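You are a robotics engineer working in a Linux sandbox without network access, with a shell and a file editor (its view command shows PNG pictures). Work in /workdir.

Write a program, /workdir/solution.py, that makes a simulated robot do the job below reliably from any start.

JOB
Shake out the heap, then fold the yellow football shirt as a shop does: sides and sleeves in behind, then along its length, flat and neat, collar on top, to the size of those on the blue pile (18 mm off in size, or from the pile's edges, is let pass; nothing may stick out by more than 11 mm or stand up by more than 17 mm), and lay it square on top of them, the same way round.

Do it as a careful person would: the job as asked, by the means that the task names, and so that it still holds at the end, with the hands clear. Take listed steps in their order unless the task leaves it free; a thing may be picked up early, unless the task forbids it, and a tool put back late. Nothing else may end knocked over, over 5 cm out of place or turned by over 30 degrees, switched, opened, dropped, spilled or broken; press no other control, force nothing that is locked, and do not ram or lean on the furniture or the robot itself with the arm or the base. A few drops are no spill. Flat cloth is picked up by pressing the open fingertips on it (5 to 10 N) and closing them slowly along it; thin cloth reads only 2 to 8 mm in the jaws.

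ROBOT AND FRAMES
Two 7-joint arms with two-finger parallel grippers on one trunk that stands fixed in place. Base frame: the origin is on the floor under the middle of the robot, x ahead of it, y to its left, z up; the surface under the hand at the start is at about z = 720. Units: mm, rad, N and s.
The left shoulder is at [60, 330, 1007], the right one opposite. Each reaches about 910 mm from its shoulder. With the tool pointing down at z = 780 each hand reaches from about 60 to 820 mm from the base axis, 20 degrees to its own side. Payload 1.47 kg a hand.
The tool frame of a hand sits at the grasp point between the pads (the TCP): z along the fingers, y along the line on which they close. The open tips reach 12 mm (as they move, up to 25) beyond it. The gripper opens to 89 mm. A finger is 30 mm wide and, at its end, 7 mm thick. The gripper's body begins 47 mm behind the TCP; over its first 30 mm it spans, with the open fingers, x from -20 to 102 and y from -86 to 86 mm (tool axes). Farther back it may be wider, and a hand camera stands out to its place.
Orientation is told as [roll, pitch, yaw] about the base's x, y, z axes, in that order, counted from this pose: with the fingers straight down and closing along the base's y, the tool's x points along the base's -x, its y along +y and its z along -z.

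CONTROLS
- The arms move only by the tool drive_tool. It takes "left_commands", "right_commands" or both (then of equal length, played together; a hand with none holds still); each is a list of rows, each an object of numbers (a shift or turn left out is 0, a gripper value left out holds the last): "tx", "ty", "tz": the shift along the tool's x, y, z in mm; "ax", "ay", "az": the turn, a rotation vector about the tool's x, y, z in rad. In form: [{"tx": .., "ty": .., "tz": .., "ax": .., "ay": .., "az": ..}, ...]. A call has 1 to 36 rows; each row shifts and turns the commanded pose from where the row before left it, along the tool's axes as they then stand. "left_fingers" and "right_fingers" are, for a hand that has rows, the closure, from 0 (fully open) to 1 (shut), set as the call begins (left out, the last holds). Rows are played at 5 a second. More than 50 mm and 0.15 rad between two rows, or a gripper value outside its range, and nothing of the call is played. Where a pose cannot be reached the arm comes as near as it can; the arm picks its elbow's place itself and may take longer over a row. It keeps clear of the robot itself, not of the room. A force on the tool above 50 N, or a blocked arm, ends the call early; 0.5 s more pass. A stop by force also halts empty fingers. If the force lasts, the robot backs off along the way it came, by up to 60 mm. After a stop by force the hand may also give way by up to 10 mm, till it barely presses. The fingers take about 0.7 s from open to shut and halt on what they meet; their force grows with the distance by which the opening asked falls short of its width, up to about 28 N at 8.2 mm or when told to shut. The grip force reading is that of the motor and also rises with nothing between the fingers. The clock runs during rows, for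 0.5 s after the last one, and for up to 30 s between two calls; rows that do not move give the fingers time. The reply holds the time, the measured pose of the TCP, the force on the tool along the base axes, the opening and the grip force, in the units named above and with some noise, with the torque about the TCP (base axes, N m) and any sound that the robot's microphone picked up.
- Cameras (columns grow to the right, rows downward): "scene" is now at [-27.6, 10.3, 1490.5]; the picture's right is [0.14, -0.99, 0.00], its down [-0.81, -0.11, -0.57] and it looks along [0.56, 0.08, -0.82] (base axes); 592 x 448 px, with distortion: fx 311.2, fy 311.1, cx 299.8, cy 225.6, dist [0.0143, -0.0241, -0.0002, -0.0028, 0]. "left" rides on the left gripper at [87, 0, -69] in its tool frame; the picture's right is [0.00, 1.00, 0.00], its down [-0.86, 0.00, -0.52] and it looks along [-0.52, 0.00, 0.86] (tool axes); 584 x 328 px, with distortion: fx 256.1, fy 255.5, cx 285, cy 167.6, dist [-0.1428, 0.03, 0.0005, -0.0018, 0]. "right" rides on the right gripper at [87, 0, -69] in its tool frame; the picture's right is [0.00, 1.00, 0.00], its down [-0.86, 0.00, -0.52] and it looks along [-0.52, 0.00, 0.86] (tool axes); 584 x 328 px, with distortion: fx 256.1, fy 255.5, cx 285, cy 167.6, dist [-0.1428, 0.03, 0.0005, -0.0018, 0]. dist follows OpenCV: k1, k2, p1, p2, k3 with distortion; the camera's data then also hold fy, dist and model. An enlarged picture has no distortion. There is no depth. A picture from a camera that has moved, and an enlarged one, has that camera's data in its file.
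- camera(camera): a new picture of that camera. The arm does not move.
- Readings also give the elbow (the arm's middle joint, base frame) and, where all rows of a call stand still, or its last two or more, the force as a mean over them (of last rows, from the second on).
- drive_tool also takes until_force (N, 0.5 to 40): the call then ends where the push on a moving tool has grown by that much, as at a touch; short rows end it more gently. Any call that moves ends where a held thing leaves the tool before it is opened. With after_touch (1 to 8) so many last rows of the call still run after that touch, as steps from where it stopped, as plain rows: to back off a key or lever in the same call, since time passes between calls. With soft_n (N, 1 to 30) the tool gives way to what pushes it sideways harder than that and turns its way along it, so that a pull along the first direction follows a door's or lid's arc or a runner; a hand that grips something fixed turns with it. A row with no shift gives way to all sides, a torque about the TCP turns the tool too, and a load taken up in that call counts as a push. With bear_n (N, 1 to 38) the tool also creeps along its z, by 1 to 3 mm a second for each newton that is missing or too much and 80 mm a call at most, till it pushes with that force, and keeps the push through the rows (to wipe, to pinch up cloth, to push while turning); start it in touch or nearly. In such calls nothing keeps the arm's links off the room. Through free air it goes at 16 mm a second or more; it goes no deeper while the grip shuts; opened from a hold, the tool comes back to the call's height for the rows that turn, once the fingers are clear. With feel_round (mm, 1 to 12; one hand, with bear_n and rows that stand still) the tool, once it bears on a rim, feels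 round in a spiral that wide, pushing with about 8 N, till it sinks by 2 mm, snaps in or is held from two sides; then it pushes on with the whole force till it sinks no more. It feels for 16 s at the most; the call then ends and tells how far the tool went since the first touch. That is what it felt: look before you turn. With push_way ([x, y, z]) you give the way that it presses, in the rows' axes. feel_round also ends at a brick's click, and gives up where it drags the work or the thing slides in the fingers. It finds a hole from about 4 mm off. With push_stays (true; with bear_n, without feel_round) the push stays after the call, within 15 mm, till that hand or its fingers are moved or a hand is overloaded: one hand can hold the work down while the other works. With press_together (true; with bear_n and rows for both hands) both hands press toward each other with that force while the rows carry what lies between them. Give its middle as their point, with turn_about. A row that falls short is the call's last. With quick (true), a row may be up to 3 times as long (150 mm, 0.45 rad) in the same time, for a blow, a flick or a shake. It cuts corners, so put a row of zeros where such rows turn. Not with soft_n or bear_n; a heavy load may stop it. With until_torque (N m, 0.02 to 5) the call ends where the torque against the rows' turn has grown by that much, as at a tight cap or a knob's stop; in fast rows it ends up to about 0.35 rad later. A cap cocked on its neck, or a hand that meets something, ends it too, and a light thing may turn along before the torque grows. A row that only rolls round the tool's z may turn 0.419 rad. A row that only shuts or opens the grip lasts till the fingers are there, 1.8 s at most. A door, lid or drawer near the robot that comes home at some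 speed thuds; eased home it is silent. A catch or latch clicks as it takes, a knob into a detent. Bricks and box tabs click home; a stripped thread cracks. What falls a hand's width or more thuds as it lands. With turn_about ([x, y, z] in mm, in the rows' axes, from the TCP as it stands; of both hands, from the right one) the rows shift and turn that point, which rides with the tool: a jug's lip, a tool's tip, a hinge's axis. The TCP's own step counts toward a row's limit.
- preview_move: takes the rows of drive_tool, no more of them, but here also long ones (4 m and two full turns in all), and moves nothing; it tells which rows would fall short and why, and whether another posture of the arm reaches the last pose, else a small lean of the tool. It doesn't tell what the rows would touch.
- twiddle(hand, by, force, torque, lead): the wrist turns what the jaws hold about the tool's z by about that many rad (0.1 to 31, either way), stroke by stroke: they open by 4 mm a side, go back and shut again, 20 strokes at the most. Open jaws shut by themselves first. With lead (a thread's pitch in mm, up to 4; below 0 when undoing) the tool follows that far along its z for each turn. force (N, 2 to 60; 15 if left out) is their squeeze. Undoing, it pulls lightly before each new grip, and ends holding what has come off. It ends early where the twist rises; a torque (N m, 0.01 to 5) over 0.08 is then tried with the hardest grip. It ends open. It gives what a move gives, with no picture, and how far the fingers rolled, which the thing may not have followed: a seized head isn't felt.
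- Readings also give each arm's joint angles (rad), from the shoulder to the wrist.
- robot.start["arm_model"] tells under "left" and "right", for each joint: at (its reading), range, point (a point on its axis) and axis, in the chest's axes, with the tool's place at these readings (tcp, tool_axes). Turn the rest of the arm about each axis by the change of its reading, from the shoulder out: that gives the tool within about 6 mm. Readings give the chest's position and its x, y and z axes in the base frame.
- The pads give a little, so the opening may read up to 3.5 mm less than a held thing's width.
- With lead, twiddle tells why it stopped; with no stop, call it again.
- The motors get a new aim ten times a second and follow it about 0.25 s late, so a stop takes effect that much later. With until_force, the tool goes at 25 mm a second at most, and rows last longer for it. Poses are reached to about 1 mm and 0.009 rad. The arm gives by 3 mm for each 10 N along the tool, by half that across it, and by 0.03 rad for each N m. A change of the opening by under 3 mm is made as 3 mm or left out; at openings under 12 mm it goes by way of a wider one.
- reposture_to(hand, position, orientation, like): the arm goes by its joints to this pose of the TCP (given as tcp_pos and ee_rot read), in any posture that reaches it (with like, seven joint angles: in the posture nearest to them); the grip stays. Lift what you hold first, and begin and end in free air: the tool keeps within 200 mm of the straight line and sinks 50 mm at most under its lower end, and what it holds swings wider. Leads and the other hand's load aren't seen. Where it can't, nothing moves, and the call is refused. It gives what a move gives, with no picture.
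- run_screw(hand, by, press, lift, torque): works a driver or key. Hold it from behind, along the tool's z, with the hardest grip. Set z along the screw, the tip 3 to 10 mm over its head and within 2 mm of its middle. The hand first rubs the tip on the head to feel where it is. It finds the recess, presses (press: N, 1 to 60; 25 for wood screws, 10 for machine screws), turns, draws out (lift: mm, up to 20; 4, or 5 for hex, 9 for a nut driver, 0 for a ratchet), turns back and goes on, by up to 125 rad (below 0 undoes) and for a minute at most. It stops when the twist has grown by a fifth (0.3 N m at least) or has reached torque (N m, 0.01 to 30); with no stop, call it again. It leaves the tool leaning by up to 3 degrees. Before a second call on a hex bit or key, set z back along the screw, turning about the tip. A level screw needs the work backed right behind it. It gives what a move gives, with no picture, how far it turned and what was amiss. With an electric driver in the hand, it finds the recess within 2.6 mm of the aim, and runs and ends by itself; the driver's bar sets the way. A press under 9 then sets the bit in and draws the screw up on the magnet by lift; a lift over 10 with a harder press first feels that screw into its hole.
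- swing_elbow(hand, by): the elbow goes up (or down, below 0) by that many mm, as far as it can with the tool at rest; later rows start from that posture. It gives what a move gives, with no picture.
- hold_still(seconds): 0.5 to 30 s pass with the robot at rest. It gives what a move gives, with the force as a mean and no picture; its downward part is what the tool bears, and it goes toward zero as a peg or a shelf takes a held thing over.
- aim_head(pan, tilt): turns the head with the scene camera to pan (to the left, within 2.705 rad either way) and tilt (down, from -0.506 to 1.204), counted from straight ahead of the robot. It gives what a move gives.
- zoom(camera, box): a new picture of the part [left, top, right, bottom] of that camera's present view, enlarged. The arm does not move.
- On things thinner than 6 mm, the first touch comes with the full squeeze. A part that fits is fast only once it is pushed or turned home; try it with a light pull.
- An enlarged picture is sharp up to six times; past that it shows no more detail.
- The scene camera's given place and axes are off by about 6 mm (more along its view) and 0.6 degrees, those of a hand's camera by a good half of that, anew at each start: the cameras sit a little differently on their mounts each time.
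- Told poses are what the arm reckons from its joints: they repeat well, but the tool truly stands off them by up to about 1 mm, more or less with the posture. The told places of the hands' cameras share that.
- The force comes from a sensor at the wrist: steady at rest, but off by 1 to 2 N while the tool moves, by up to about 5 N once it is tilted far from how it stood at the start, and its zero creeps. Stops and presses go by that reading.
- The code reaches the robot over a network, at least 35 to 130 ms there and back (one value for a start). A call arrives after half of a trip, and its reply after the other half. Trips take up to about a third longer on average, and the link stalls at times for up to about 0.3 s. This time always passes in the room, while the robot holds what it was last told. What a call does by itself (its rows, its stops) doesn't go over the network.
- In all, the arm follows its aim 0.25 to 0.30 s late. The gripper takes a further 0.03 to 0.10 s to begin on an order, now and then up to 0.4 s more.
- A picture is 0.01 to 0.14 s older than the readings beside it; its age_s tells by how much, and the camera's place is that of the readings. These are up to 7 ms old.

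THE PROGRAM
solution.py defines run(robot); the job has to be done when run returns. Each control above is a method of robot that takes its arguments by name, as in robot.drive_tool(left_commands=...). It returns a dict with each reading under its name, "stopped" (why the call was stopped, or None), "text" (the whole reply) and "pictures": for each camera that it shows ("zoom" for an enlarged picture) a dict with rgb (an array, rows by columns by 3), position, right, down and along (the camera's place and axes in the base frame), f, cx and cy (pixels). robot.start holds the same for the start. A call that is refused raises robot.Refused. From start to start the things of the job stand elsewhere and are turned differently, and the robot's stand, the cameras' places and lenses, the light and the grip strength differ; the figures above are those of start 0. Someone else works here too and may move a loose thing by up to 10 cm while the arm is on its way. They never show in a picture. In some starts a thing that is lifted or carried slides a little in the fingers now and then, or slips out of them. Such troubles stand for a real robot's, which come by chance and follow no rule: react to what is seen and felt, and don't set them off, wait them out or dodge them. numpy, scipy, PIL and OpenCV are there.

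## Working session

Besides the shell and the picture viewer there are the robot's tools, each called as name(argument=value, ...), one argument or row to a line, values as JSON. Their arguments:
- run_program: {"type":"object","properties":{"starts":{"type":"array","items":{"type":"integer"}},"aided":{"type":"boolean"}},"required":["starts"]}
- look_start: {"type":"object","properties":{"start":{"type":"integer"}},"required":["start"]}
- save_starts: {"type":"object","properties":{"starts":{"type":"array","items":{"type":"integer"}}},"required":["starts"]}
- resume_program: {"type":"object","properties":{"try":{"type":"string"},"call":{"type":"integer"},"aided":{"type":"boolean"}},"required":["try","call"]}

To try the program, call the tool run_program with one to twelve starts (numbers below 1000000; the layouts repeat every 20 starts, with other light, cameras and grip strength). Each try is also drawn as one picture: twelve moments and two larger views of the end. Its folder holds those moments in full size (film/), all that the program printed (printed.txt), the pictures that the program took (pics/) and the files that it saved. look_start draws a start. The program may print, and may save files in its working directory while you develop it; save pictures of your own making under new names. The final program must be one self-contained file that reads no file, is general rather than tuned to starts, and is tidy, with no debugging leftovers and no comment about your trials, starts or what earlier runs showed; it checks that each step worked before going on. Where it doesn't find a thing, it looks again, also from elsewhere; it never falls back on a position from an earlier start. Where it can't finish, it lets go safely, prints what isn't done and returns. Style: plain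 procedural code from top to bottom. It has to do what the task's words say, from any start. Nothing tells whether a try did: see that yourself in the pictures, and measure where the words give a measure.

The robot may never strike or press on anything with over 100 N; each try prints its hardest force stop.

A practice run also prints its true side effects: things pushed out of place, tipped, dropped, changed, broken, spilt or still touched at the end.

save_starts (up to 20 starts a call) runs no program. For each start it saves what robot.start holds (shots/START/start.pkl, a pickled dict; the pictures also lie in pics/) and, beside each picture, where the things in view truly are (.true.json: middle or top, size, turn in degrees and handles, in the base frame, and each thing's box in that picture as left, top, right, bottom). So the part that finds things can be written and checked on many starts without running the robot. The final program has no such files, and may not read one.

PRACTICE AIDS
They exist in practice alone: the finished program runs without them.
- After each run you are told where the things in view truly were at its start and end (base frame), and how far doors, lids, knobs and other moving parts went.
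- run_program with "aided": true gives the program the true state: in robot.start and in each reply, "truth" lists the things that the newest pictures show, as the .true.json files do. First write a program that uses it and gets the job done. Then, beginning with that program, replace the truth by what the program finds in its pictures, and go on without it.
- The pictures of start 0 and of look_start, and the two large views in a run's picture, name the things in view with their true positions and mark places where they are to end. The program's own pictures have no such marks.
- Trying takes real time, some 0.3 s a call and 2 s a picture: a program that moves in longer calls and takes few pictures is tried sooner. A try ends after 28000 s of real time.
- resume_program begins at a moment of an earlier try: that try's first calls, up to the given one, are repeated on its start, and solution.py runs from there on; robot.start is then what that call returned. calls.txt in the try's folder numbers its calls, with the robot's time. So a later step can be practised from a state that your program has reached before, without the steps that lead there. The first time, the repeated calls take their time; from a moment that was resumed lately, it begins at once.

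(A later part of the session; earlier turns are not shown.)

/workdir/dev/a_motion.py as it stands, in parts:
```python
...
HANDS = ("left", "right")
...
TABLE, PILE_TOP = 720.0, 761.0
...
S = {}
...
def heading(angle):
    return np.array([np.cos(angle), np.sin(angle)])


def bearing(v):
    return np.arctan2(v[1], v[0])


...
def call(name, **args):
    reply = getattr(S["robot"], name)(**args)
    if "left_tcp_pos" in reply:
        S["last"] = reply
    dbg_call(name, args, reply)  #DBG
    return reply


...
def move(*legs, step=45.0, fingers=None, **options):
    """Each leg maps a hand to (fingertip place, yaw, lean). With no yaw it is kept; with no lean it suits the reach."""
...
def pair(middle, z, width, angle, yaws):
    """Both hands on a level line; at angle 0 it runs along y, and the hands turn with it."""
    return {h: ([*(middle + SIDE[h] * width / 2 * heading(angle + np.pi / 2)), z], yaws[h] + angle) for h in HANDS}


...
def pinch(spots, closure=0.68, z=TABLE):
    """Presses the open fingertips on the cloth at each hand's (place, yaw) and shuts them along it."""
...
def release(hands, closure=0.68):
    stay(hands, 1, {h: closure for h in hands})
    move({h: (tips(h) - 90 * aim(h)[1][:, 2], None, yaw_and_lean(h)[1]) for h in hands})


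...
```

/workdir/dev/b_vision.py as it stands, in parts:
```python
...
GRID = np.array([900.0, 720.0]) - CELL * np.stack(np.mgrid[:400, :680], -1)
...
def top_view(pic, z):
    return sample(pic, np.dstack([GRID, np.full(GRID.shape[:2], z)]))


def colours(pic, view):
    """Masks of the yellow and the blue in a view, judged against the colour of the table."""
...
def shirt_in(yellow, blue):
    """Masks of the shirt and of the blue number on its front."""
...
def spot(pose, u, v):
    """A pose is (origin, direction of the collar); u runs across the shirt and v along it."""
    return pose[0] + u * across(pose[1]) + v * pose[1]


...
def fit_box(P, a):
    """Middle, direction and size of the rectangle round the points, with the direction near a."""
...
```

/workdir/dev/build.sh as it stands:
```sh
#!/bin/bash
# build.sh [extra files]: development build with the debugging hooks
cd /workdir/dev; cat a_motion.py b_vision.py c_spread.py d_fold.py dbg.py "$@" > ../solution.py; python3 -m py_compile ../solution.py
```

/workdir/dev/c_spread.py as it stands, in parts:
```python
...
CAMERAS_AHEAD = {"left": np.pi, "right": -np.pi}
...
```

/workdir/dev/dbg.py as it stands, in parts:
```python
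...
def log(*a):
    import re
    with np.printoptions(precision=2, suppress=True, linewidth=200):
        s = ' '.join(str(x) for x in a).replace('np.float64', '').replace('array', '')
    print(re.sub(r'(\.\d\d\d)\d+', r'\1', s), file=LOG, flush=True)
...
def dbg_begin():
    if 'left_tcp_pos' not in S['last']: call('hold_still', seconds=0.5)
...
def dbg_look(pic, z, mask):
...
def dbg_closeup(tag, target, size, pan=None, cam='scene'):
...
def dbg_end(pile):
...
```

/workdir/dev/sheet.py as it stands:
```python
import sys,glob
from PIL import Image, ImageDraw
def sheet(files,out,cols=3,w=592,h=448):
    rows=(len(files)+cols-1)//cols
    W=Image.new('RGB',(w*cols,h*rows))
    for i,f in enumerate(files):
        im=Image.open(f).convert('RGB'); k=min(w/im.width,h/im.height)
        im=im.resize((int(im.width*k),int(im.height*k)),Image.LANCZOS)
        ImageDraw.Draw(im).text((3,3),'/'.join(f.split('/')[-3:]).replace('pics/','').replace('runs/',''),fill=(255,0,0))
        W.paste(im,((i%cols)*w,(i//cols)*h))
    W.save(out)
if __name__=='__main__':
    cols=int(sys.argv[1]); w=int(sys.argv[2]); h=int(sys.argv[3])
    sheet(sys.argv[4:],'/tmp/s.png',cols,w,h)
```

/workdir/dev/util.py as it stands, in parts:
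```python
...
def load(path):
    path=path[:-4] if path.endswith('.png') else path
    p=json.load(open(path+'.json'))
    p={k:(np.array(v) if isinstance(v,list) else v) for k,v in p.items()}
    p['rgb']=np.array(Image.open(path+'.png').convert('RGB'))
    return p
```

```bash
cd /workdir/runs; python3 ../dev/sheet.py 4 450 340 00[789]_start0/m0*.png 010_start0/m0*.png 01[4-9]_start0/m0*.png 020_start0/m0[12]*.png 011_start0/m0*; for r in 007 008 009 010 014 015 016 017 018 019; do echo "=== $r"; awk '/^def run/{f=1} f' ${r}_start0/solution.py | awk '/^import time/{exit} {print}' | cut -c1-220 | head -30; done
```

```text
=== 007
def run(robot):
    begin(robot)
    B=np.array([725.,512]); D=np.array([442.,155])
    line=unit(B-D); n=np.array([line[1],-line[0]])
    pinch({'right':(D,np.array([1.,0])),'left':(B,np.array([0.26,-0.97]))},0.6)
    a0=np.arctan2(-line[0],line[1])
    yaws={h:S['yaw'][h]-a0 for h in HANDS}
    log('yaws',S['yaw'],a0)
    yaws={'left':np.pi*1.5,'right':-np.pi/2} if False else yaws
    w=np.linalg.norm(B-D)
    move({h:(tcp(h)+[0,0,150],) for h in HANDS},pair([500,200],1220,w,0),step=60)
    for k in range(6):
        move(pair([500,200],1220,w,0))
        f=S['last']['right_ft_force'][1]-S['last']['left_ft_force'][1]
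        log('w',w,f)
        if f>4: break
        w+=15
    call('aim_head',pan=0.36,tilt=0.75)
    call('camera',camera='scene')
    w-=15
    y={h:S['yaw'][h] for h in HANDS}
    y['left']+=np.pi if y['left']<1 else 0
    y={'left':None,'right':None}
    def P(c,z,a,l=None):
        g=pair(c,z,w,a,None,l)
        return {h:(g[h][0],S0[h]+a,g[h][2]) for h in HANDS}
    S0=dict(S['yaw']); log(S0)
    if S0['left']<1.5: S0['left']+=0.8
    move(P([500,100],1220,-0.8),P([505,-60],1180,-np.pi/2),step=60)
    move(P([505,-40],1100,-np.pi/2),P([505,250],810,-np.pi/2,{'right':[0.4,0,0]}),P([505,330],765,-np.pi/2,{'right':[0.4,0,0]}))
=== 008
def run(robot):
    begin(robot)
    if hasattr(robot,'preview_move'):
      for x,y in ((300,330),(280,330),(260,330),(240,330),(220,330),(240,400)):
        p,R=aim('left'); rows=[]
        for q,Q in ((np.array([400,y,900.]),upright(np.pi/2)),(np.array([x,y,800.]),upright(np.pi/2)),(np.array([x,y,747.]),upright(np.pi/2))):
            rows.append(dict(zip(("tx", "ty", "tz", "ax", "ay", "az"), map(float, (*(R.T @ (q - p)), *Rot.from_matrix(R.T @ Q).as_rotvec()))))); p,R=q,Q
        log(x,y,robot.preview_move(left_commands=rows)['text'][:300])
    B=np.array([272.,352]); D=np.array([322.,8])
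    pinch({'right':(D,np.array([1.,0])),'left':(B,np.array([1.0,0.0]))},0.65)
    w=370
    def P(x,z,a=0.0,y=170):
        d=np.array([-np.sin(a),np.cos(a),0])*w/2
        return {h:(np.array([x,y,z])+SIDE[h]*d,SIDE[h]*np.pi/2+a) for h in HANDS}
    move({h:(tcp(h)+[30,0,100],) for h in HANDS},P(480,1290),step=60)
    move(P(480,1200),P(480,1200),P(480,1290),P(480,1290),P(480,1200),P(480,1200),P(480,1290),step=100)
    call('aim_head',pan=0.3,tilt=0.75)
    call('camera',camera='scene')
    a=-0.25
    move(P(260,1290,a,150),P(260,1230,a,150),P(660,800,a,150),P(695,760,a,150),step=45)
    release(HANDS)
    view,mask=look(); dbg_save('flat',view,mask)
    call('zoom',camera='left',box=[130,20,440,260])
=== 009
def run(robot):
    begin(robot)
    shot('a')
    pinch({'left':(np.array([297.,250]),np.array([1.,0.5]))})
    y=S['yaw']['left']
    move({'left':at_tip('left',[290,270,750],y)},{'left':at_tip('left',[285,325,740],y)},{'left':at_tip('left',[285,325,726],y)},step=20)
    release(['left'])
    look('b')
=== 010
def run(robot):
    begin(robot)
    d=np.array([0,1.])
    pinch({'left':(np.array([668.,-20]),d),'right':(np.array([365.,-7]),d)})
    w=303
    yl,yr=S['yaw']['left'],S['yaw']['right']
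    def P(y,z,x=505):
        return {'left':([x+w/2,y,z],yl),'right':([x-w/2,y,z],yr)}
    move(P(30,900),P(150,1270),step=60)
    best=200
    for y in (250,300,350,400,440):
        t=preview(P(y,1270),P(y,1220),P(-30,760)); log(y,t)
        if t and 'every row' in t: best=y
    move(P(150,1180),P(150,1180),P(150,1270),P(150,1270),P(150,1180),P(150,1180),P(150,1270),step=100)
    call('aim_head',pan=0.3,tilt=0.75)
    call('camera',camera='scene')
    move(P(best,1270),P(best,1220),P(best-430,800),P(best-465,755),step=45)
    release(HANDS)
    look('b')
=== 014
def run(robot):
    begin(robot)
    d=np.array([0,1.]); e=np.array([1.,0])
    for yl,yr in ((np.pi,0),(np.pi/2,-np.pi/2),(np.pi,-np.pi/2),(np.pi,-0.4)):
      for y in (330,375,420):
        def Q(y,z,x=492,w=280): return {'left':at_tip('left',[x+w/2,y,z],yl),'right':at_tip('right',[x-w/2,y,z],yr)}
        log(yl,yr,y,preview(Q(0,1200),Q(y/2,1000),Q(y,730)))
    S['pref']={'left':np.pi,'right':0}
    move({'left':([640,300,1000],np.pi),'right':([340,0,1000],0)},step=100)
    pinch({'left':(np.array([632.,375]),d),'right':(np.array([352.,372]),e)})
    w=np.linalg.norm((tips('left')-tips('right'))[:2])
    log('w',w)
    yl,yr=S['yaw']['left'],S['yaw']['right']
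    def P(y,z,x=500):
        return {'left':at_tip('left',[x+w/2,y,z],yl),'right':at_tip('right',[x-w/2,y,z],yr)}
    move(P(340,800),P(0,1150),P(0,1250),step=60)
    move(P(0,1170),P(0,1170),P(0,1250),P(0,1250),P(0,1170),P(0,1170),P(0,1250),step=100)
    call('aim_head',pan=0.1,tilt=0.75)
    call('camera',camera='scene')
    move(P(-60,1200),P(-60,1160),P(340,770),P(390,730),step=45)
    release(HANDS)
    S['pref']={}
    look('b')
=== 015
def run(robot):
    begin(robot)
    d=np.array([0,1.])
    S['pref']={'left':np.pi,'right':-np.pi}
    pinch({'left':(np.array([632.,7]),d),'right':(np.array([332.,12]),d)})
    w=np.linalg.norm((tips('left')-tips('right'))[:2])+3
    yl,yr=S['yaw']['left'],S['yaw']['right']
    def P(y,z,x=490):
        return {'left':at_tip('left',[x+w/2,y,z],yl),'right':at_tip('right',[x-w/2,y,z],yr)}
    move(P(20,780,482),P(380,1140),P(440,1250),step=45)
    stay(HANDS,5)
    call('aim_head',pan=0.7,tilt=0.85)
    call('camera',camera='scene')
    move(P(440,1180),P(20,770),P(-30,732),step=45)
    release(HANDS)
    look('b')
=== 016
def run(robot):
    begin(robot)
    t=S['last']['time']
    d=np.array([0,1.])
    if t>140:
        S['pref']={'left':np.pi,'right':-np.pi}
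        pinch({'left':(np.array([708.,-22]),d),'right':(np.array([400.,-24]),d)})
        p={h:tips(h) for h in HANDS}
        for dy,z in ((-10,750),(-50,775),(-70,775),(-70,770)):
            move({h:at_tip(h,[p[h][0],p[h][1]+dy,z],S['yaw'][h]) for h in HANDS},step=15)
        move({h:at_tip(h,[p[h][0],p[h][1]-50,740],S['yaw'][h]) for h in HANDS},step=15)
    elif t>110:
        B=np.array([297.,312]); D=np.array([328.,12])
        pinch({'right':(D,np.array([1.,0])),'left':(B,unit([0.87,0.5]))},0.65)
        w=np.linalg.norm((tips('left')-tips('right'))[:2]); log('w',w)
        yl,yr=S['yaw']['left'],S['yaw']['right']
        a0=np.arctan2(D[0]-B[0],B[1]-D[1])
        def P(x,z,a=0.0,y=150):
            e=np.array([-np.sin(a),np.cos(a),0])*w/2
            return {h:at_tip(h,np.array([x,y,z])+SIDE[h]*e,(yl if h=='left' else yr)+a-a0) for h in HANDS}
        move(P(340,800,a0),P(480,1260),step=60)
        move(P(480,1170),P(480,1170),P(480,1260),P(480,1260),P(480,1170),P(480,1170),P(480,1260),step=100)
        call('aim_head',pan=0.3,tilt=0.75)
        call('camera',camera='scene')
        a=-0.18
        move(P(260,1240,a,140),P(260,1170,a,140),P(640,770,a,140),P(680,730,a,140),step=45)
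    else:
        w=486
        yl,yr=S['yaw']['left'],S['yaw']['right']
        def P(y,z,a=-np.pi/2,x=505):
=== 017
def run(robot):
    begin(robot)
    t=S['last']['time']
    d=np.array([0,1.])
    if t>140:
        S['pref']={'left':np.pi,'right':-np.pi}
        pinch({'left':(np.array([708.,-22]),d),'right':(np.array([400.,-24]),d)})
        p={h:tips(h) for h in HANDS}
        for dy,z in ((-10,750),(-50,775),(-70,775),(-70,770)):
            move({h:at_tip(h,[p[h][0],p[h][1]+dy,z],S['yaw'][h]) for h in HANDS},step=15)
        move({h:at_tip(h,[p[h][0],p[h][1]-50,740],S['yaw'][h]) for h in HANDS},step=15)
    elif t>110:
        B=np.array([297.,312]); D=np.array([328.,12])
        pinch({'right':(D,np.array([1.,0])),'left':(B,unit([0.87,0.5]))},0.65)
        w=np.linalg.norm((tips('left')-tips('right'))[:2]); log('w',w)
        yl,yr=S['yaw']['left'],S['yaw']['right']
        a0=np.arctan2(D[0]-B[0],B[1]-D[1])
        def P(x,z,a=0.0,y=150):
            e=np.array([-np.sin(a),np.cos(a),0])*w/2
            return {h:at_tip(h,np.array([x,y,z])+SIDE[h]*e,(yl if h=='left' else yr)+a-a0) for h in HANDS}
        move(P(340,800,a0),P(480,1260),step=60)
        move(P(480,1170),P(480,1170),P(480,1260),P(480,1260),P(480,1170),P(480,1170),P(480,1260),step=100)
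        call('aim_head',pan=0.3,tilt=0.75)
        call('camera',camera='scene')
        a=-0.18
        move(P(260,1240,a,140),P(260,1170,a,140),P(640,770,a,140),P(680,730,a,140),step=45)
    else:
        w=486
        yl,yr=S['yaw']['left'],S['yaw']['right']
        def P(y,z,a=-np.pi/2,x=505):
=== 018
def run(robot):
    begin(robot)
    t=S['last']['time']
    d=np.array([0,1.])
    if t>140:
        S['pref']={'left':np.pi,'right':-np.pi}
        pinch({'left':(np.array([708.,-22]),d),'right':(np.array([400.,-24]),d)})
        p={h:tips(h) for h in HANDS}
        for dy,z in ((-10,750),(-50,775),(-70,775),(-70,770)):
            move({h:at_tip(h,[p[h][0],p[h][1]+dy,z],S['yaw'][h]) for h in HANDS},step=15)
        move({h:at_tip(h,[p[h][0],p[h][1]-50,740],S['yaw'][h]) for h in HANDS},step=15)
    elif t>110:
        B=np.array([297.,312]); D=np.array([328.,12])
        pinch({'right':(D,np.array([1.,0])),'left':(B,unit([0.87,0.5]))},0.65)
        w=np.linalg.norm((tips('left')-tips('right'))[:2]); log('w',w)
        yl,yr=S['yaw']['left'],S['yaw']['right']
        a0=np.arctan2(D[0]-B[0],B[1]-D[1])
        def P(x,z,a=0.0,y=150):
            e=np.array([-np.sin(a),np.cos(a),0])*w/2
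            return {h:at_tip(h,np.array([x,y,z])+SIDE[h]*e,(yl if h=='left' else yr)+a-a0) for h in HANDS}
        move(P(340,800,a0),P(480,1260),step=60)
        move(P(480,1170),P(480,1170),P(480,1260),P(480,1260),P(480,1170),P(480,1170),P(480,1260),step=100)
        call('aim_head',pan=0.3,tilt=0.75)
        call('camera',camera='scene')
        a=-0.18
        move(P(260,1240,a,140),P(260,1170,a,140),P(640,770,a,140),P(680,730,a,140),step=45)
    else:
        w=486
        yl,yr=S['yaw']['left'],S['yaw']['right']
        def P(y,z,a=-np.pi/2,x=505):
=== 019
def run(robot):
    begin(robot)
    n=unit([0.9,-0.43]); e=np.array([-n[1],n[0]])
    mid=np.array([735.,212])
    y=jaw_yaw('left',e)
    P=lambda s,z:{'left':at_tip('left',[*(mid+n*s),z],y,axis=e)}
    move(P(-65,850),P(-65,780),step=100,fingers={'left':0.65})
    move(P(-65,728),step=30)
    move(P(15,728),P(30,745),P(30,800),step=12)
    look('b')
    move({'left':([560,230,950],np.pi,[0,-0.35,0])},step=100)
    closeup('far1','left',[700,230,730],260)
```

View /tmp/s.png

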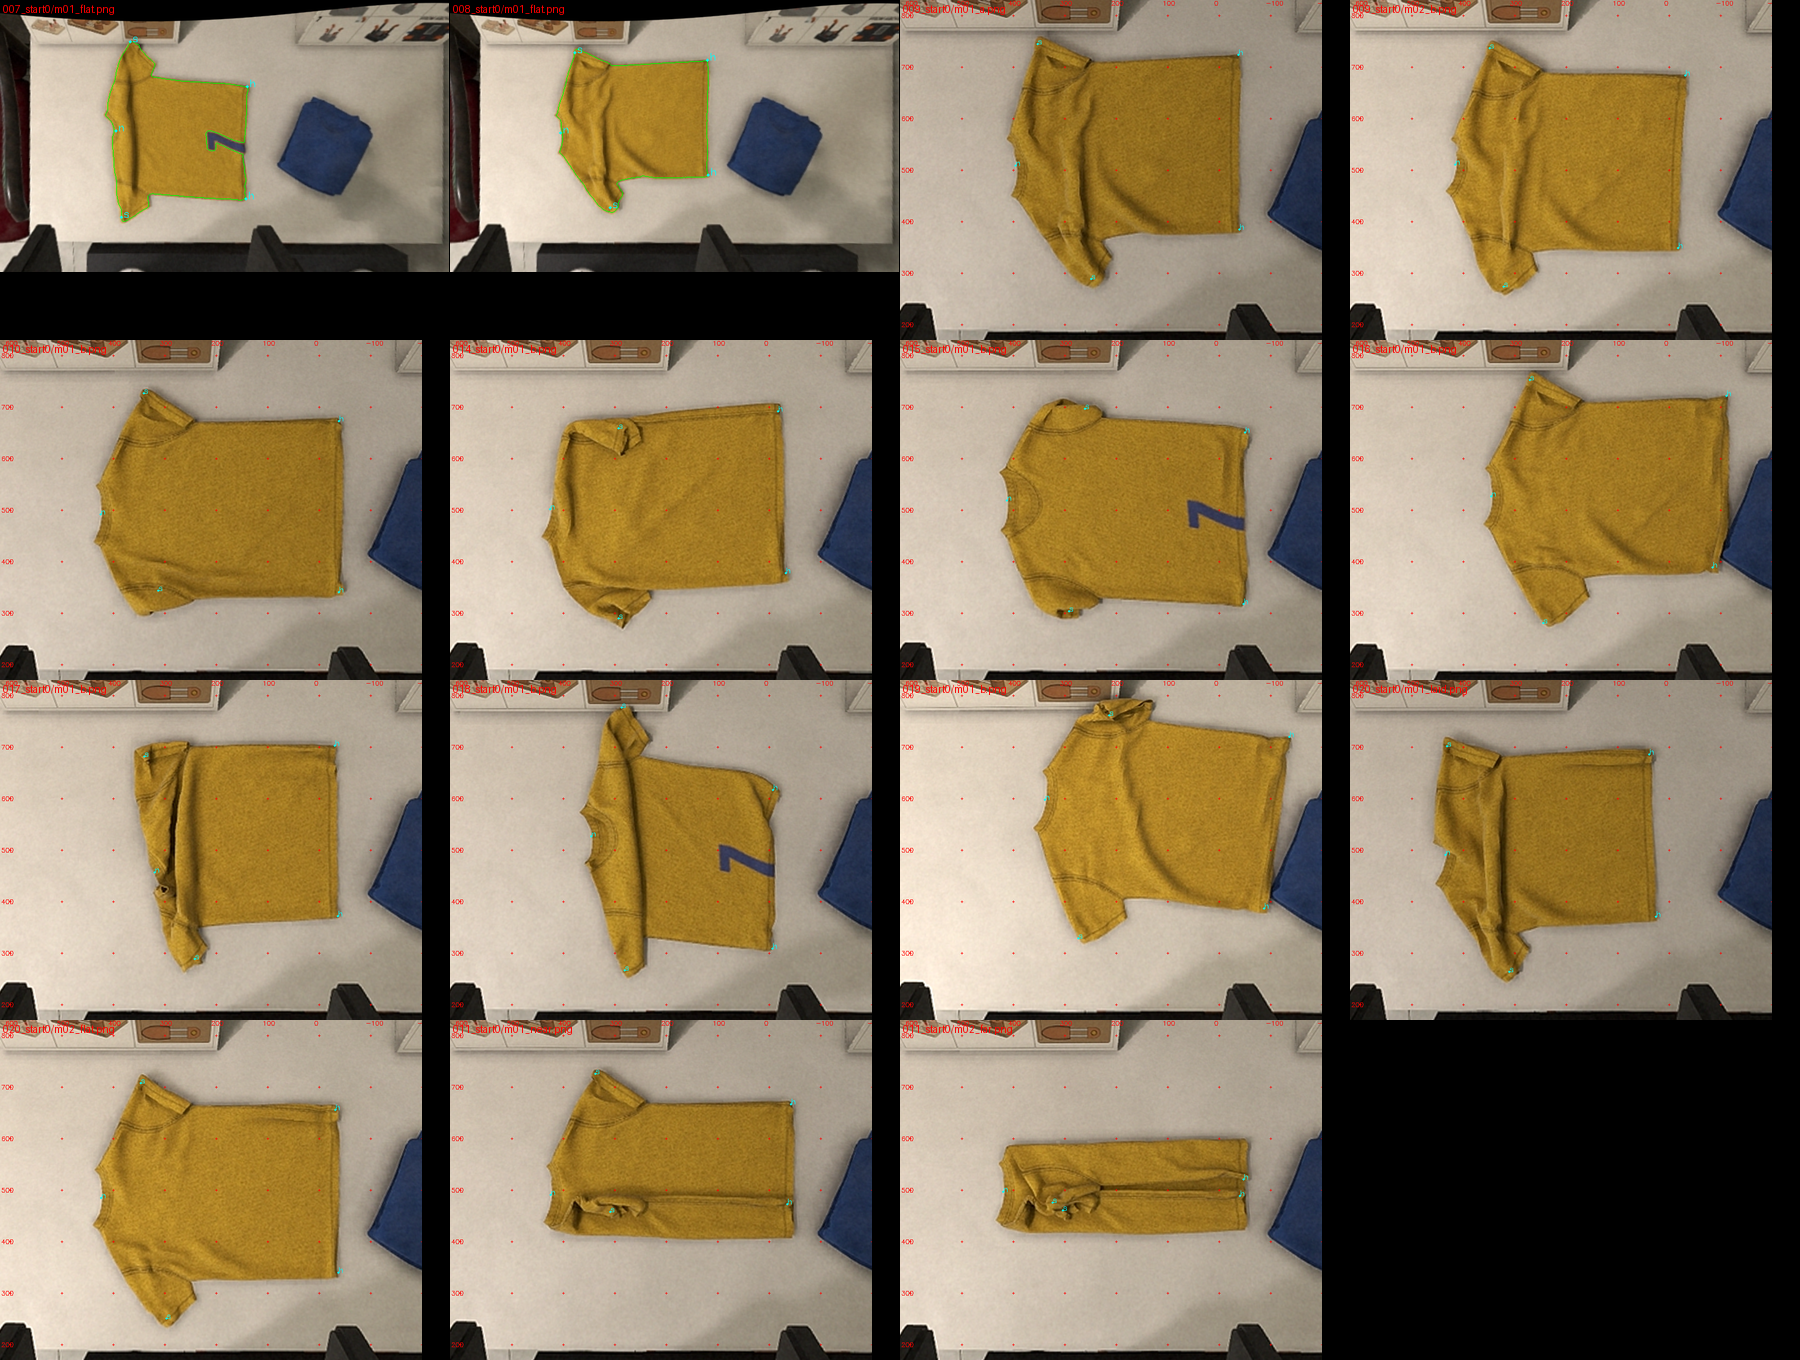

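```bash
cd /workdir/runs; ls 023_start0 025_start0; tail -n 12 023_start0/calls.txt | cut -c1-160; grep -E "^[^ ]" 023_start0/log.txt | cut -c1-200; python3 ../dev/sheet.py 3 600 450 023_start0/m0*.png 025_start0/c_*.png 026_start14/c_*.png; cd /workdir; python3 - <<'E'
import json,numpy as np
for s in range(20):
    t=json.load(open(f'shots/{s}/pics/000_scene.true.json'))['things']
    b=max((x for x in t if 'blue' in x['name']),key=lambda x:x['centre'][2])
    a=np.radians(b['yaw']+90); A=np.array([np.cos(a),np.sin(a)]); L=np.array([-A[1],A[0]]); c=np.array(b['centre'][:2])
    g=c+95*A+85*L; d=g-[60,330]
    print(s,c,round(np.degrees(a)),g.round(),round(np.linalg.norm(d)),'dir in pile frame',(d@A).round(),(d@L).round())
E
```

```text
023_start0:
c_free.png
c_half.png
c_halfheld.png
calls.txt
film
film.png
log.txt
m01_far.png
m02_near.png
m03_half.png
pics
printed.txt
solution.py
v01_far.png
v02_near.png
v03_half.png

025_start0:
c_end.png
c_hang.png
c_hang0.png
c_laid.png
c_top.png
calls.txt
film
film.png
log.txt
m01_half.png
pics
printed.txt
solution.py
v01_half.png
110 220.4 s drive_tool
111 226.3 s drive_tool
112 231.9 s drive_tool
113 232.1 s camera
114 232.2 s zoom
115 233.9 s drive_tool
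116 235.8 s drive_tool
117 238.9 s drive_tool
118 240.9 s drive_tool
119 241.1 s zoom
120 242.0 s camera
121 242.2 s zoom
saved 1 far
(array([472.08, -38.38]), array([-0.03,  1.  ])) [132.   134.94 135.   133.94] (np.float64(27.31649492477815), np.float64(474.2812576338941))
fold -1 tip [-220.72  340.98] edge -135.18390864472983 line (np.float64(-78.52788406117702), np.float64(-83.52750012211328))
saved 2 near
(array([490.24, -39.63]), array([0.01, 1.  ])) [[-109.58 -108.17 -108.76 -107.35 -105.92 -102.54 -101.13 -103.72 -102.32 -102.91 -101.41]
half -4.939537714643308 469.77113916786703 {'left': 3.6, 'right': 5.2}
saved 3 half
strip 209.9023431260137 235.76303558077032 [-0.02  1.  ] (492.4776306152344, 309.8216552734375)
0 [ 477. -218.] -25 [ 599. -181.] 743 dir in pile frame 705.0 -235.0
1 [ 509. -215.] -3 [ 608. -135.] 719 dir in pile frame 572.0 -436.0
2 [ 458. -218.] -9 [ 565. -149.] 696 dir in pile frame 574.0 -394.0
3 [ 458. -282.] -28 [ 582. -252.] 781 dir in pile frame 734.0 -269.0
4 [ 462. -209.] 25 [512. -92.] 618 dir in pile frame 232.0 -573.0
5 [ 530. -375.] 2 [ 622. -287.] 834 dir in pile frame 540.0 -636.0
6 [ 490. -333.] -17 [ 606. -279.] 818 dir in pile frame 700.0 -423.0
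7 [ 478. -322.] -17 [ 594. -268.] 802 dir in pile frame 685.0 -416.0
8 [ 549. -232.] 10 [ 628. -132.] 732 dir in pile frame 479.0 -553.0
9 [ 602. -393.] 4 [ 691. -302.] 893 dir in pile frame 585.0 -674.0
10 [ 485. -308.] 7 [ 569. -212.] 744 dir in pile frame 439.0 -600.0
11 [ 471. -205.] 16 [539. -97.] 642 dir in pile frame 343.0 -543.0
12 [ 566. -215.] 1 [ 660. -128.] 755 dir in pile frame 591.0 -469.0
13 [ 560. -340.] -15 [ 674. -282.] 867 dir in pile frame 751.0 -433.0
14 [ 484. -279.] 26 [ 532. -161.] 681 dir in pile frame 209.0 -648.0
15 [ 446. -213.] -1 [ 542. -130.] 666 dir in pile frame 490.0 -451.0
16 [ 474. -233.] 11 [ 551. -131.] 674 dir in pile frame 394.0 -547.0
17 [ 436. -213.] 25 [486. -96.] 602 dir in pile frame 206.0 -566.0
18 [ 454. -230.] -5 [ 556. -154.] 693 dir in pile frame 536.0 -439.0
19 [ 548. -313.] -5 [ 650. -237.] 818 dir in pile frame 637.0 -513.0
```

View /tmp/s.png

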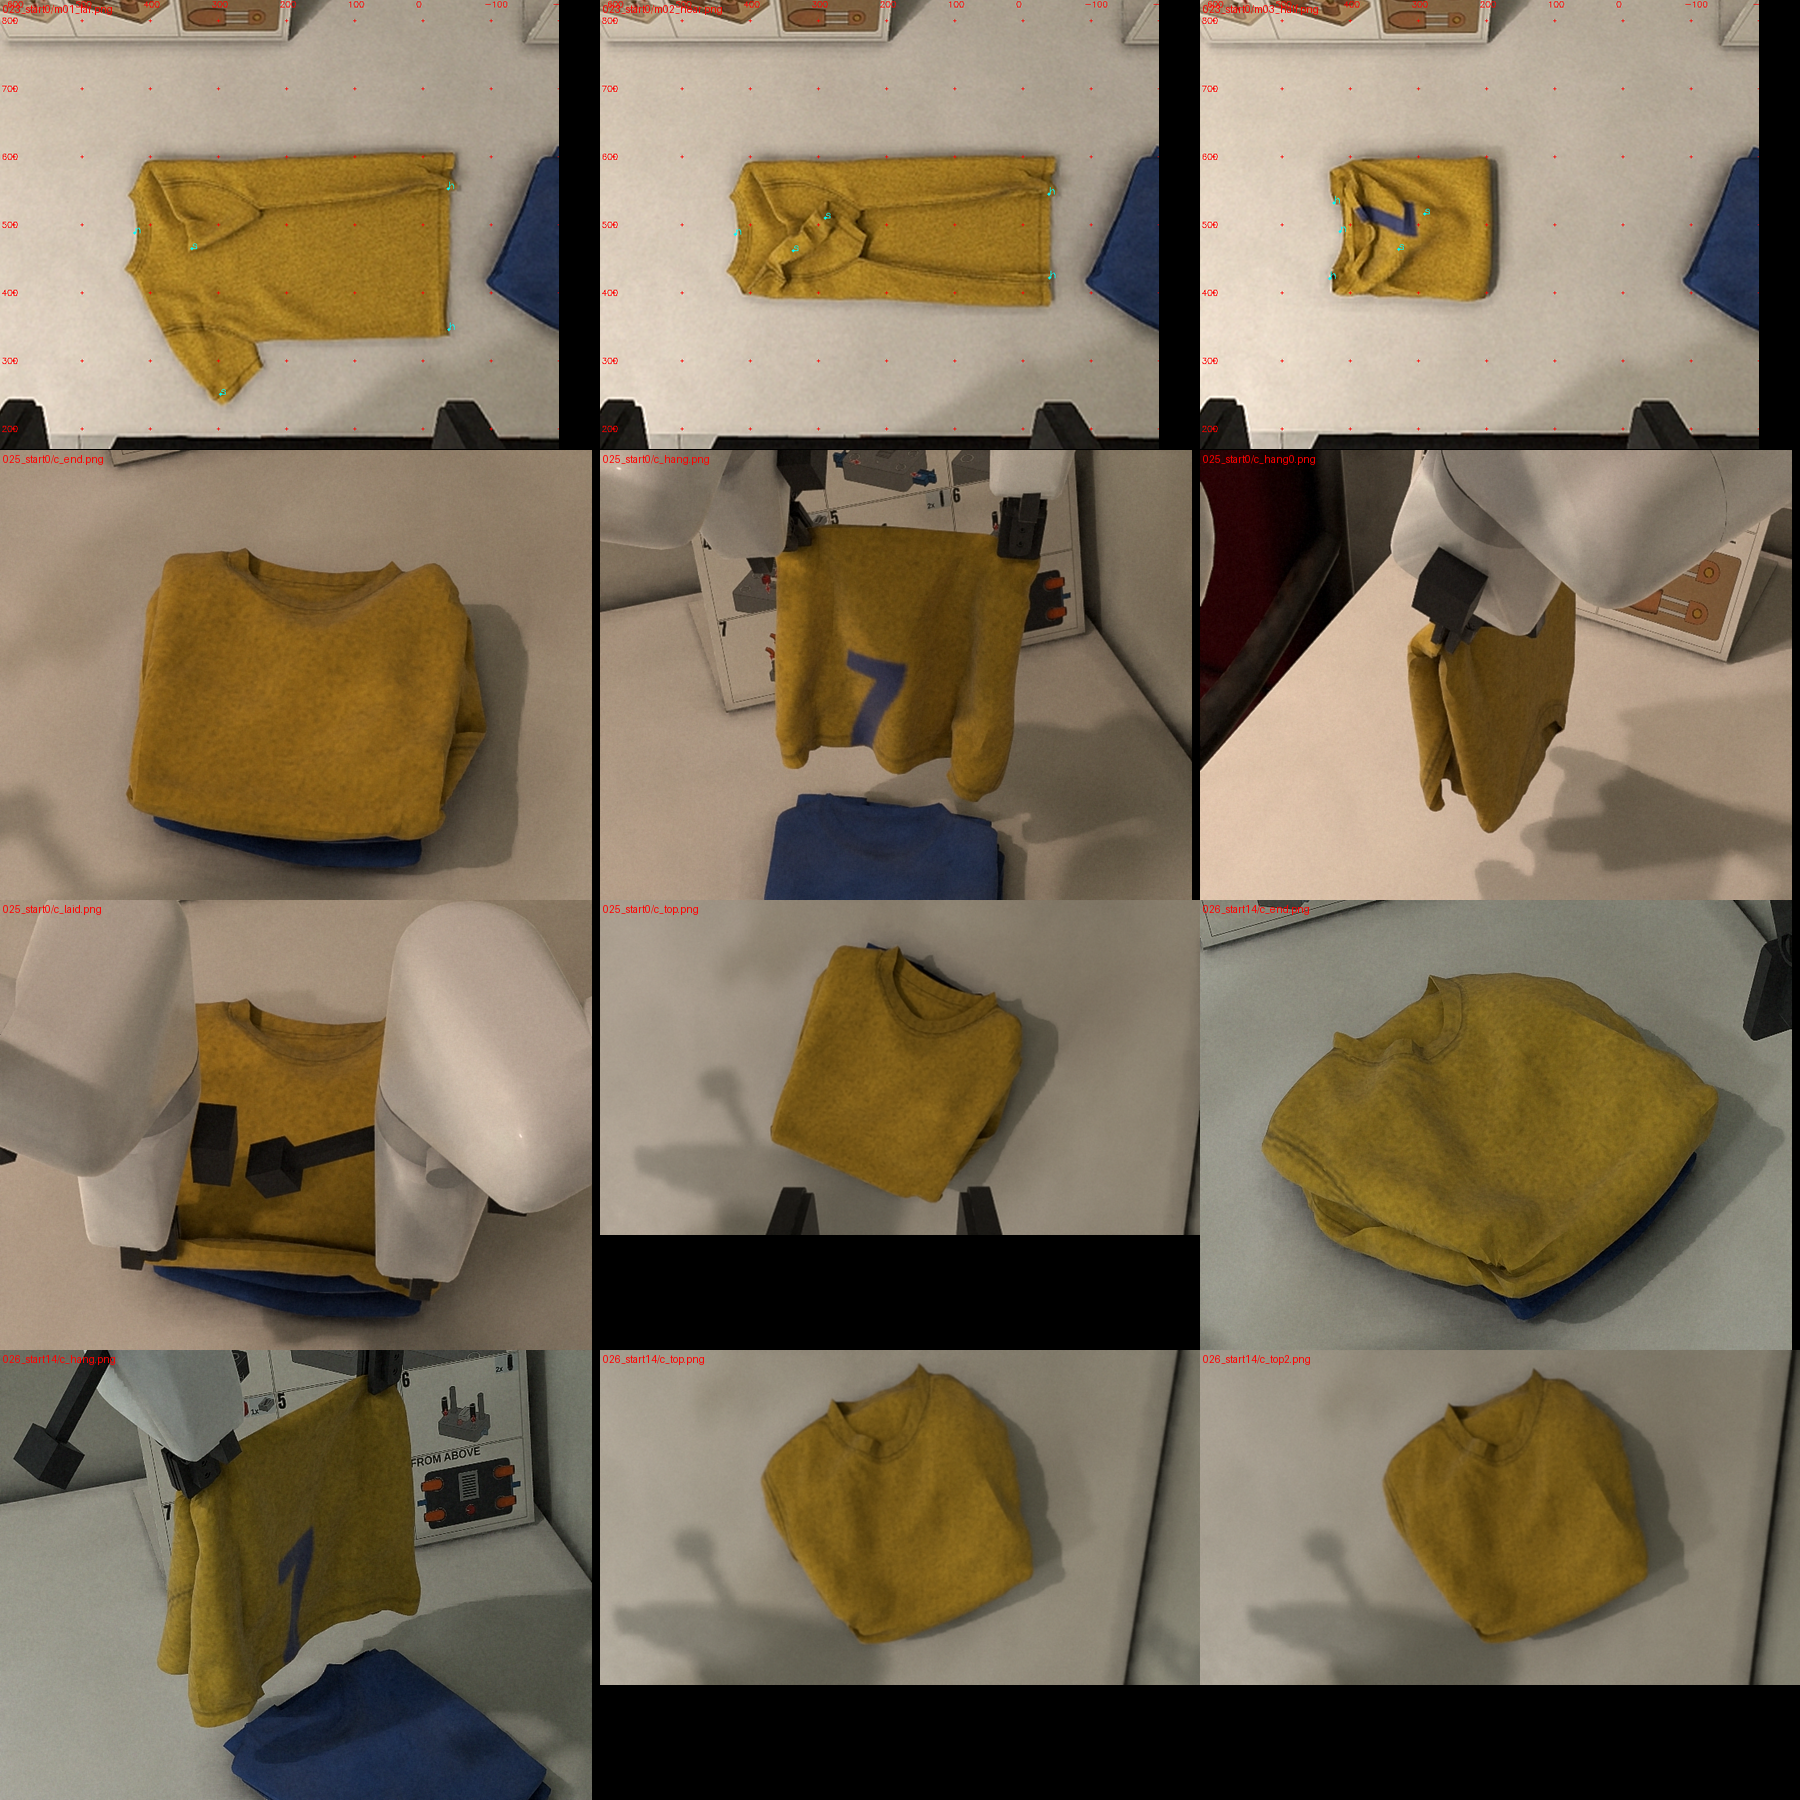

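```bash
cd /workdir/dev; cat > e20.py <<'E'

def run(robot):
    S.update(robot=robot, last=robot.start, aim={})
    dbg_begin()
    pic = call("zoom", camera="left", box=[120, 10, 470, 260])["pictures"]["zoom"]
    mask = shirt_in(*colours(pic, top_view(pic, 734)))[0]
    dbg_look(pic, 734, mask)
    pose, width, length = fit_box(GRID[mask], heading(np.pi / 2))
    log('packet', pose, width, length)
    pile = (np.array([477., -218]), heading(np.radians(-25)))
    width = 168
    start, end = bearing(pose[1]) - np.pi, bearing(pile[1])
    yaws = {h: CAMERAS_AHEAD[h] + np.pi / 2 for h in HANDS}
    grip = spot(pose, 0, length / 2 - 32)
    done = pinch({h: (goal[0][:2], goal[1]) for h, goal in pair(grip, TABLE, width, start, yaws).items()}, 0.55)
    log('done', done)
    rise = [pair(grip - v * pose[1], z, width, start, yaws) for v, z in ((5, 770), (40, 850), (100, 920), (190, 980), (230, 1040))]
    move(*rise, step=30)
    dbg_closeup('hang0', [*(grip - 230 * pose[1]), 930], 500, 0.3)
    here, there = grip - 230 * pose[1], spot(pile, 0, -110)
    carry = [pair(here + (there - here) * k, 1040, width, start + (end - start) * k, yaws) for k in np.linspace(0, 1, 7)[1:]]
    move(*carry, step=30)
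    dbg_closeup('hang', [*there, 900], 500, -0.4)
    lower = [pair(spot(pile, 0, v), z, width, end, yaws) for v, z in ((-110, 985), (-50, 950), (20, 900), (70, 840), (95, 780))]
    move(*lower, step=25)
    dbg_closeup('laid', [*pile[0], 780], 500)
    release(HANDS, 0.55)
    move({"left": ([400, 250, 1000], np.pi)}, step=100)
    dbg_end(pile)
E
./build.sh e20.py
```

```text
(no output)
```

resume_program(
  try="023_start0",
  call=118,
  aided=true,
)

```text
start 0: the program ran to its end; ended at 284 s after 36 calls; force stops 0; side effects: none; picture: runs/027_start0/film.png
truly, at the start (base frame, mm): yellow football shirt middle [451.0, 50.0, 755.0], its own corners (two of the hem, then the upper outer ends) [[532.0, 45.0, 722.0], [456.0, 27.0, 721.0], [434.0, 148.0, 721.0], [512.0, -23.0, 723.0]], the middle of its top edge [360.0, 103.0, 721.0], 17% lying open; folded blue shirt middle [477.0, -218.0, 751.0], turned -115.0 degrees; folded blue shirt middle [471.0, -220.0, 730.0], turned -118.0 degrees
truly, at the end (base frame, mm): yellow football shirt middle [498.0, 301.0, 733.0], its own corners (two of the hem, then the upper outer ends) [[532.0, 424.0, 731.0], [421.0, 430.0, 734.0], [516.0, 291.0, 751.0], [464.0, 329.0, 733.0]], the middle of its top edge [490.0, 415.0, 722.0], 27% lying open
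```

```bash
cd /workdir/runs; cut -c1-230 027_start0/log.txt | head -60; python3 ../dev/sheet.py 3 600 450 027_start0/m0*.png 027_start0/c_*.png
```

```text
  #1 zoom {'camera': 'left', 'box': [120, 10, 470, 260]}
        truth [[532.0, 424.0, 731.0], [421.0, 430.0, 734.0], [516.0, 291.0, 751.0], [464.0, 329.0, 733.0]] neck [490.0, 415.0, 722.0] open 0.27 top 766.0
look 1 call 1 t 240.9
packet (([493.55, 309.25]), ([-0.02,  1.  ])) 210.882 236.664
  #2 t=245.2 r=5 drive_tool {'left_fingers': 0.55, 'right_fingers': 0.55, 'left_commands': 9, 'right_commands': 9, 'quick': True} 
        l [576.6, 397.3, 886.7] [0.002, 0.005, -3.122] F [0.0, -0.1, 0.1] o 40.0 q [0.351, 0.286, -0.518, 1.963, 0.18, 0.93, -0.237] e [188.0, 311.0, 1275.1]
        r [389.6, 377.9, 881.3] [0.044, 0.821, -3.063] F [0.2, 0.1, -0.7] o 40.0 q [1.251, 1.285, 0.365, 0.503, -1.196, 1.326, 1.559] e [135.0, -44.0, 1043.0]
        TEXT 2 ['right hand out of reach, approached as far as the arm can: row 8 (row 8: the arm is stretched; short by 16.0 mm and 0.035 rad)']
  #3 t=247.1 r=6 drive_tool {'left_commands': 4, 'right_commands': 4} 
        l [576.0, 396.7, 819.1] [-0.005, 0.0, -3.124] F [0.0, -0.3, 0.1] o 40.0 q [0.325, 0.407, -0.478, 2.018, 0.255, 0.775, -0.286] e [218.0, 302.2, 1258.0]
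        r [388.8, 381.5, 825.3] [0.014, 0.831, -3.096] F [0.4, 0.1, -0.7] o 40.0 q [1.281, 1.435, 0.34, 0.379, -1.204, 1.285, 1.599] e [128.0, -40.1, 998.0]
        TEXT 3 ['right hand out of reach, approached as far as the arm can: row 2 (row 2: the arm is stretched; short by 13.0 mm and 0.0 rad)']
  #4 t=248.0 r=7 drive_tool {'left_commands': 3, 'right_commands': 3, 'bear_n': 6} 
        l [576.1, 396.5, 816.9] [-0.005, 0.0, -3.123] F [-0.3, -0.1, -0.1] o 40.0 q [0.323, 0.41, -0.476, 2.019, 0.258, 0.77, -0.288] e [218.9, 302.1, 1257.0]
        r [388.8, 381.5, 825.2] [0.014, 0.831, -3.096] F [0.2, 0.1, -0.8] o 40.0 q [1.281, 1.435, 0.34, 0.379, -1.204, 1.285, 1.599] e [128.0, -40.1, 998.0]
        TEXT 4 ['right hand out of reach, approached as far as the arm can: row 1 (row 1: the arm is stretched; short by 0.0 mm and 0.0 rad)']
  #5 t=249.4 r=8 drive_tool {'left_fingers': 1.0, 'right_fingers': 1.0, 'left_commands': 2, 'right_commands': 2, 'bear_n': 6} 
        l [576.2, 396.6, 811.6] [-0.005, 0.0, -3.123] F [0.2, -0.2, 0.2] o 0.0 q [0.319, 0.421, -0.471, 2.021, 0.265, 0.757, -0.291] e [222.0, 302.1, 1254.8]
        r [393.0, 380.6, 821.1] [0.014, 0.831, -3.096] F [0.0, 0.4, -0.7] o 0.0 q [1.276, 1.443, 0.335, 0.375, -1.203, 1.274, 1.597] e [130.1, -40.9, 995.1]
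done False
  #6 t=254.1 r=12 drive_tool {'left_commands': 20, 'right_commands': 20} 
        l [579.1, 167.5, 1066.6] [0.002, 0.0, -3.131] F [-0.2, -0.1, -0.1] o 0.0 q [0.595, 0.244, -0.347, 1.466, 0.086, 1.445, 0.258] e [167.8, 277.9, 1279.0]
        r [410.9, 163.1, 1065.3] [0.0, 0.005, -3.121] F [0.2, 0.0, -0.5] o 0.0 q [0.41, 0.654, 0.955, 1.073, -0.525, 1.639, 1.19] e [229.1, -209.9, 1221.1]
  #7 t=255.3 r=13 aim_head {'pan': 0.3, 'tilt': 0.9} 
  #8 camera {'camera': 'scene'}
        truth [[532.0, 424.0, 731.0], [421.0, 430.0, 734.0], [516.0, 291.0, 751.0], [464.0, 329.0, 733.0]] neck [490.0, 415.0, 722.0] open 0.27 top 766.0
  #9 zoom {'camera': 'scene', 'box': [207, 121, 407, 272]}
        truth [[532.0, 424.0, 731.0], [421.0, 430.0, 734.0], [516.0, 291.0, 751.0], [464.0, 329.0, 733.0]] neck [490.0, 415.0, 722.0] open 0.27 top 766.0
  #10 t=260.2 r=17 drive_tool {'left_commands': 18, 'right_commands': 18} 
        l [411.5, -94.2, 1067.8] [0.002, -0.003, -2.011] F [-0.1, -0.4, -0.3] o 0.0 q [1.023, 0.258, -0.175, 1.433, 0.047, 1.45, 1.979] e [133.1, 228.0, 1277.0]
        r [341.9, -248.5, 1063.8] [0.007, 0.007, -2.002] F [0.0, -0.3, -0.3] o 0.0 q [-0.187, -0.693, 0.325, 2.327, 0.209, 1.475, -1.089] e [-82.9, -286.2, 1263.8]
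  #11 t=261.8 r=18 aim_head {'pan': -0.4, 'tilt': 0.9} 
  #12 camera {'camera': 'scene'}
        truth [[532.0, 424.0, 731.0], [421.0, 430.0, 734.0], [516.0, 291.0, 751.0], [464.0, 329.0, 733.0]] neck [490.0, 415.0, 722.0] open 0.27 top 766.0
  #13 zoom {'camera': 'scene', 'box': [181, 160, 393, 320]}
        truth [[532.0, 424.0, 731.0], [421.0, 430.0, 734.0], [516.0, 291.0, 751.0], [464.0, 329.0, 733.0]] neck [490.0, 415.0, 722.0] open 0.27 top 766.0
  #14 t=266.5 r=23 drive_tool {'left_commands': 17, 'right_commands': 17} 
        l [593.5, -178.4, 807.0] [0.192, -0.066, -2.016] F [0.3, -0.4, -0.3] o 0.0 q [0.86, 0.997, -0.175, 1.063, 0.187, 0.894, 1.808] e [245.9, 128.0, 1123.0]
        r [528.6, -334.6, 804.0] [0.003, 0.004, -2.004] F [0.0, -0.3, -0.5] o 0.0 q [-0.319, 0.264, 0.309, 2.244, -0.131, 0.646, -1.054] e [183.0, -354.1, 1276.9]
  #15 camera {'camera': 'scene'}
        truth [[532.0, 424.0, 731.0], [421.0, 430.0, 734.0], [516.0, 291.0, 751.0], [464.0, 329.0, 733.0]] neck [490.0, 415.0, 722.0] open 0.27 top 766.0
  #16 zoom {'camera': 'scene', 'box': [204, 168, 378, 299]}
        truth [[532.0, 424.0, 731.0], [421.0, 430.0, 734.0], [516.0, 291.0, 751.0], [464.0, 329.0, 733.0]] neck [490.0, 415.0, 722.0] open 0.27 top 766.0
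  #17 t=268.2 r=25 drive_tool {'left_fingers': 0.55, 'right_fingers': 0.55, 'left_commands': 1, 'right_commands': 1} 
        l [593.6, -178.1, 807.6] [0.192, -0.066, -2.016] F [0.4, -0.3, -0.3] o 40.0 q [0.86, 0.995, -0.175, 1.065, 0.187, 0.892, 1.806] e [245.9, 128.0, 1123.0]
        r [528.2, -334.2, 804.2] [0.003, 0.004, -2.004] F [-0.1, -0.2, -0.4] o 40.0 q [-0.319, 0.264, 0.309, 2.246, -0.131, 0.644, -1.052] e [183.0, -354.1, 1276.9]
  #18 t=270.1 r=26 drive_tool {'left_commands': 2, 'right_commands': 2} 
        l [580.8, -165.9, 895.7] [0.192, -0.066, -2.016] F [0.3, -0.3, -0.3] o 40.0 q [0.876, 0.812, -0.192, 1.133, 0.169, 1.007, 1.812] e [226.1, 145.9, 1170.8]
        r [528.1, -335.0, 893.3] [0.003, 0.004, -2.004] F [-0.1, -0.1, -0.4] o 40.0 q [-0.339, 0.086, 0.333, 2.169, -0.035, 0.887, -1.124] e [136.0, -337.9, 1295.0]
  #19 t=271.9 r=27 drive_tool {'left_commands': 5, 'quick': True} 
        l [399.4, 251.3, 1026.2] [0.006, 0.002, -3.138] F [0.1, -0.5, -0.3] o 40.0 q [0.665, -0.48, -0.361, 2.295, -0.166, 1.3, 0.389] e [-0.8, 401.1, 1290.2]
  #20 t=273.5 r=28 drive_tool {'right_fingers': 0.0, 'right_commands': 5, 'quick': True} 
        r [393.0, -219.6, 1111.5] [-0.005, 0.305, 3.141] F [-0.1, 0.0, -0.6] o 88.8 q [-0.339, -0.78, 0.469, 2.286, 0.326, 1.272, 0.01] e [-95.0, -249.8, 1247.9]
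  #21 t=274.4 r=29 drive_tool {'right_commands': 1} 
        r [393.3, -219.4, 1112.3] [-0.005, 0.305, 3.141] F [0.0, 0.0, -0.7] o 88.8 q [-0.339, -0.778, 0.471, 2.283, 0.326, 1.274, 0.012] e [-95.0, -249.8, 1247.9]
  #22 camera {'camera': 'right'}
        truth [[532.0, 424.0, 731.0], [421.0, 430.0, 734.0], [516.0, 291.0, 751.0], [464.0, 329.0, 733.0]] neck [490.0, 415.0, 722.0] open 0.27 top 766.0
  #23 camera {'camera': 'right'}
        truth [[532.0, 424.0, 731.0], [421.0, 430.0, 734.0], [516.0, 291.0, 751.0], [464.0, 329.0, 733.0]] neck [490.0, 415.0, 722.0] open 0.27 top 766.0
  #24 zoom {'camera': 'right', 'box': [109, 0, 461, 197]}
```

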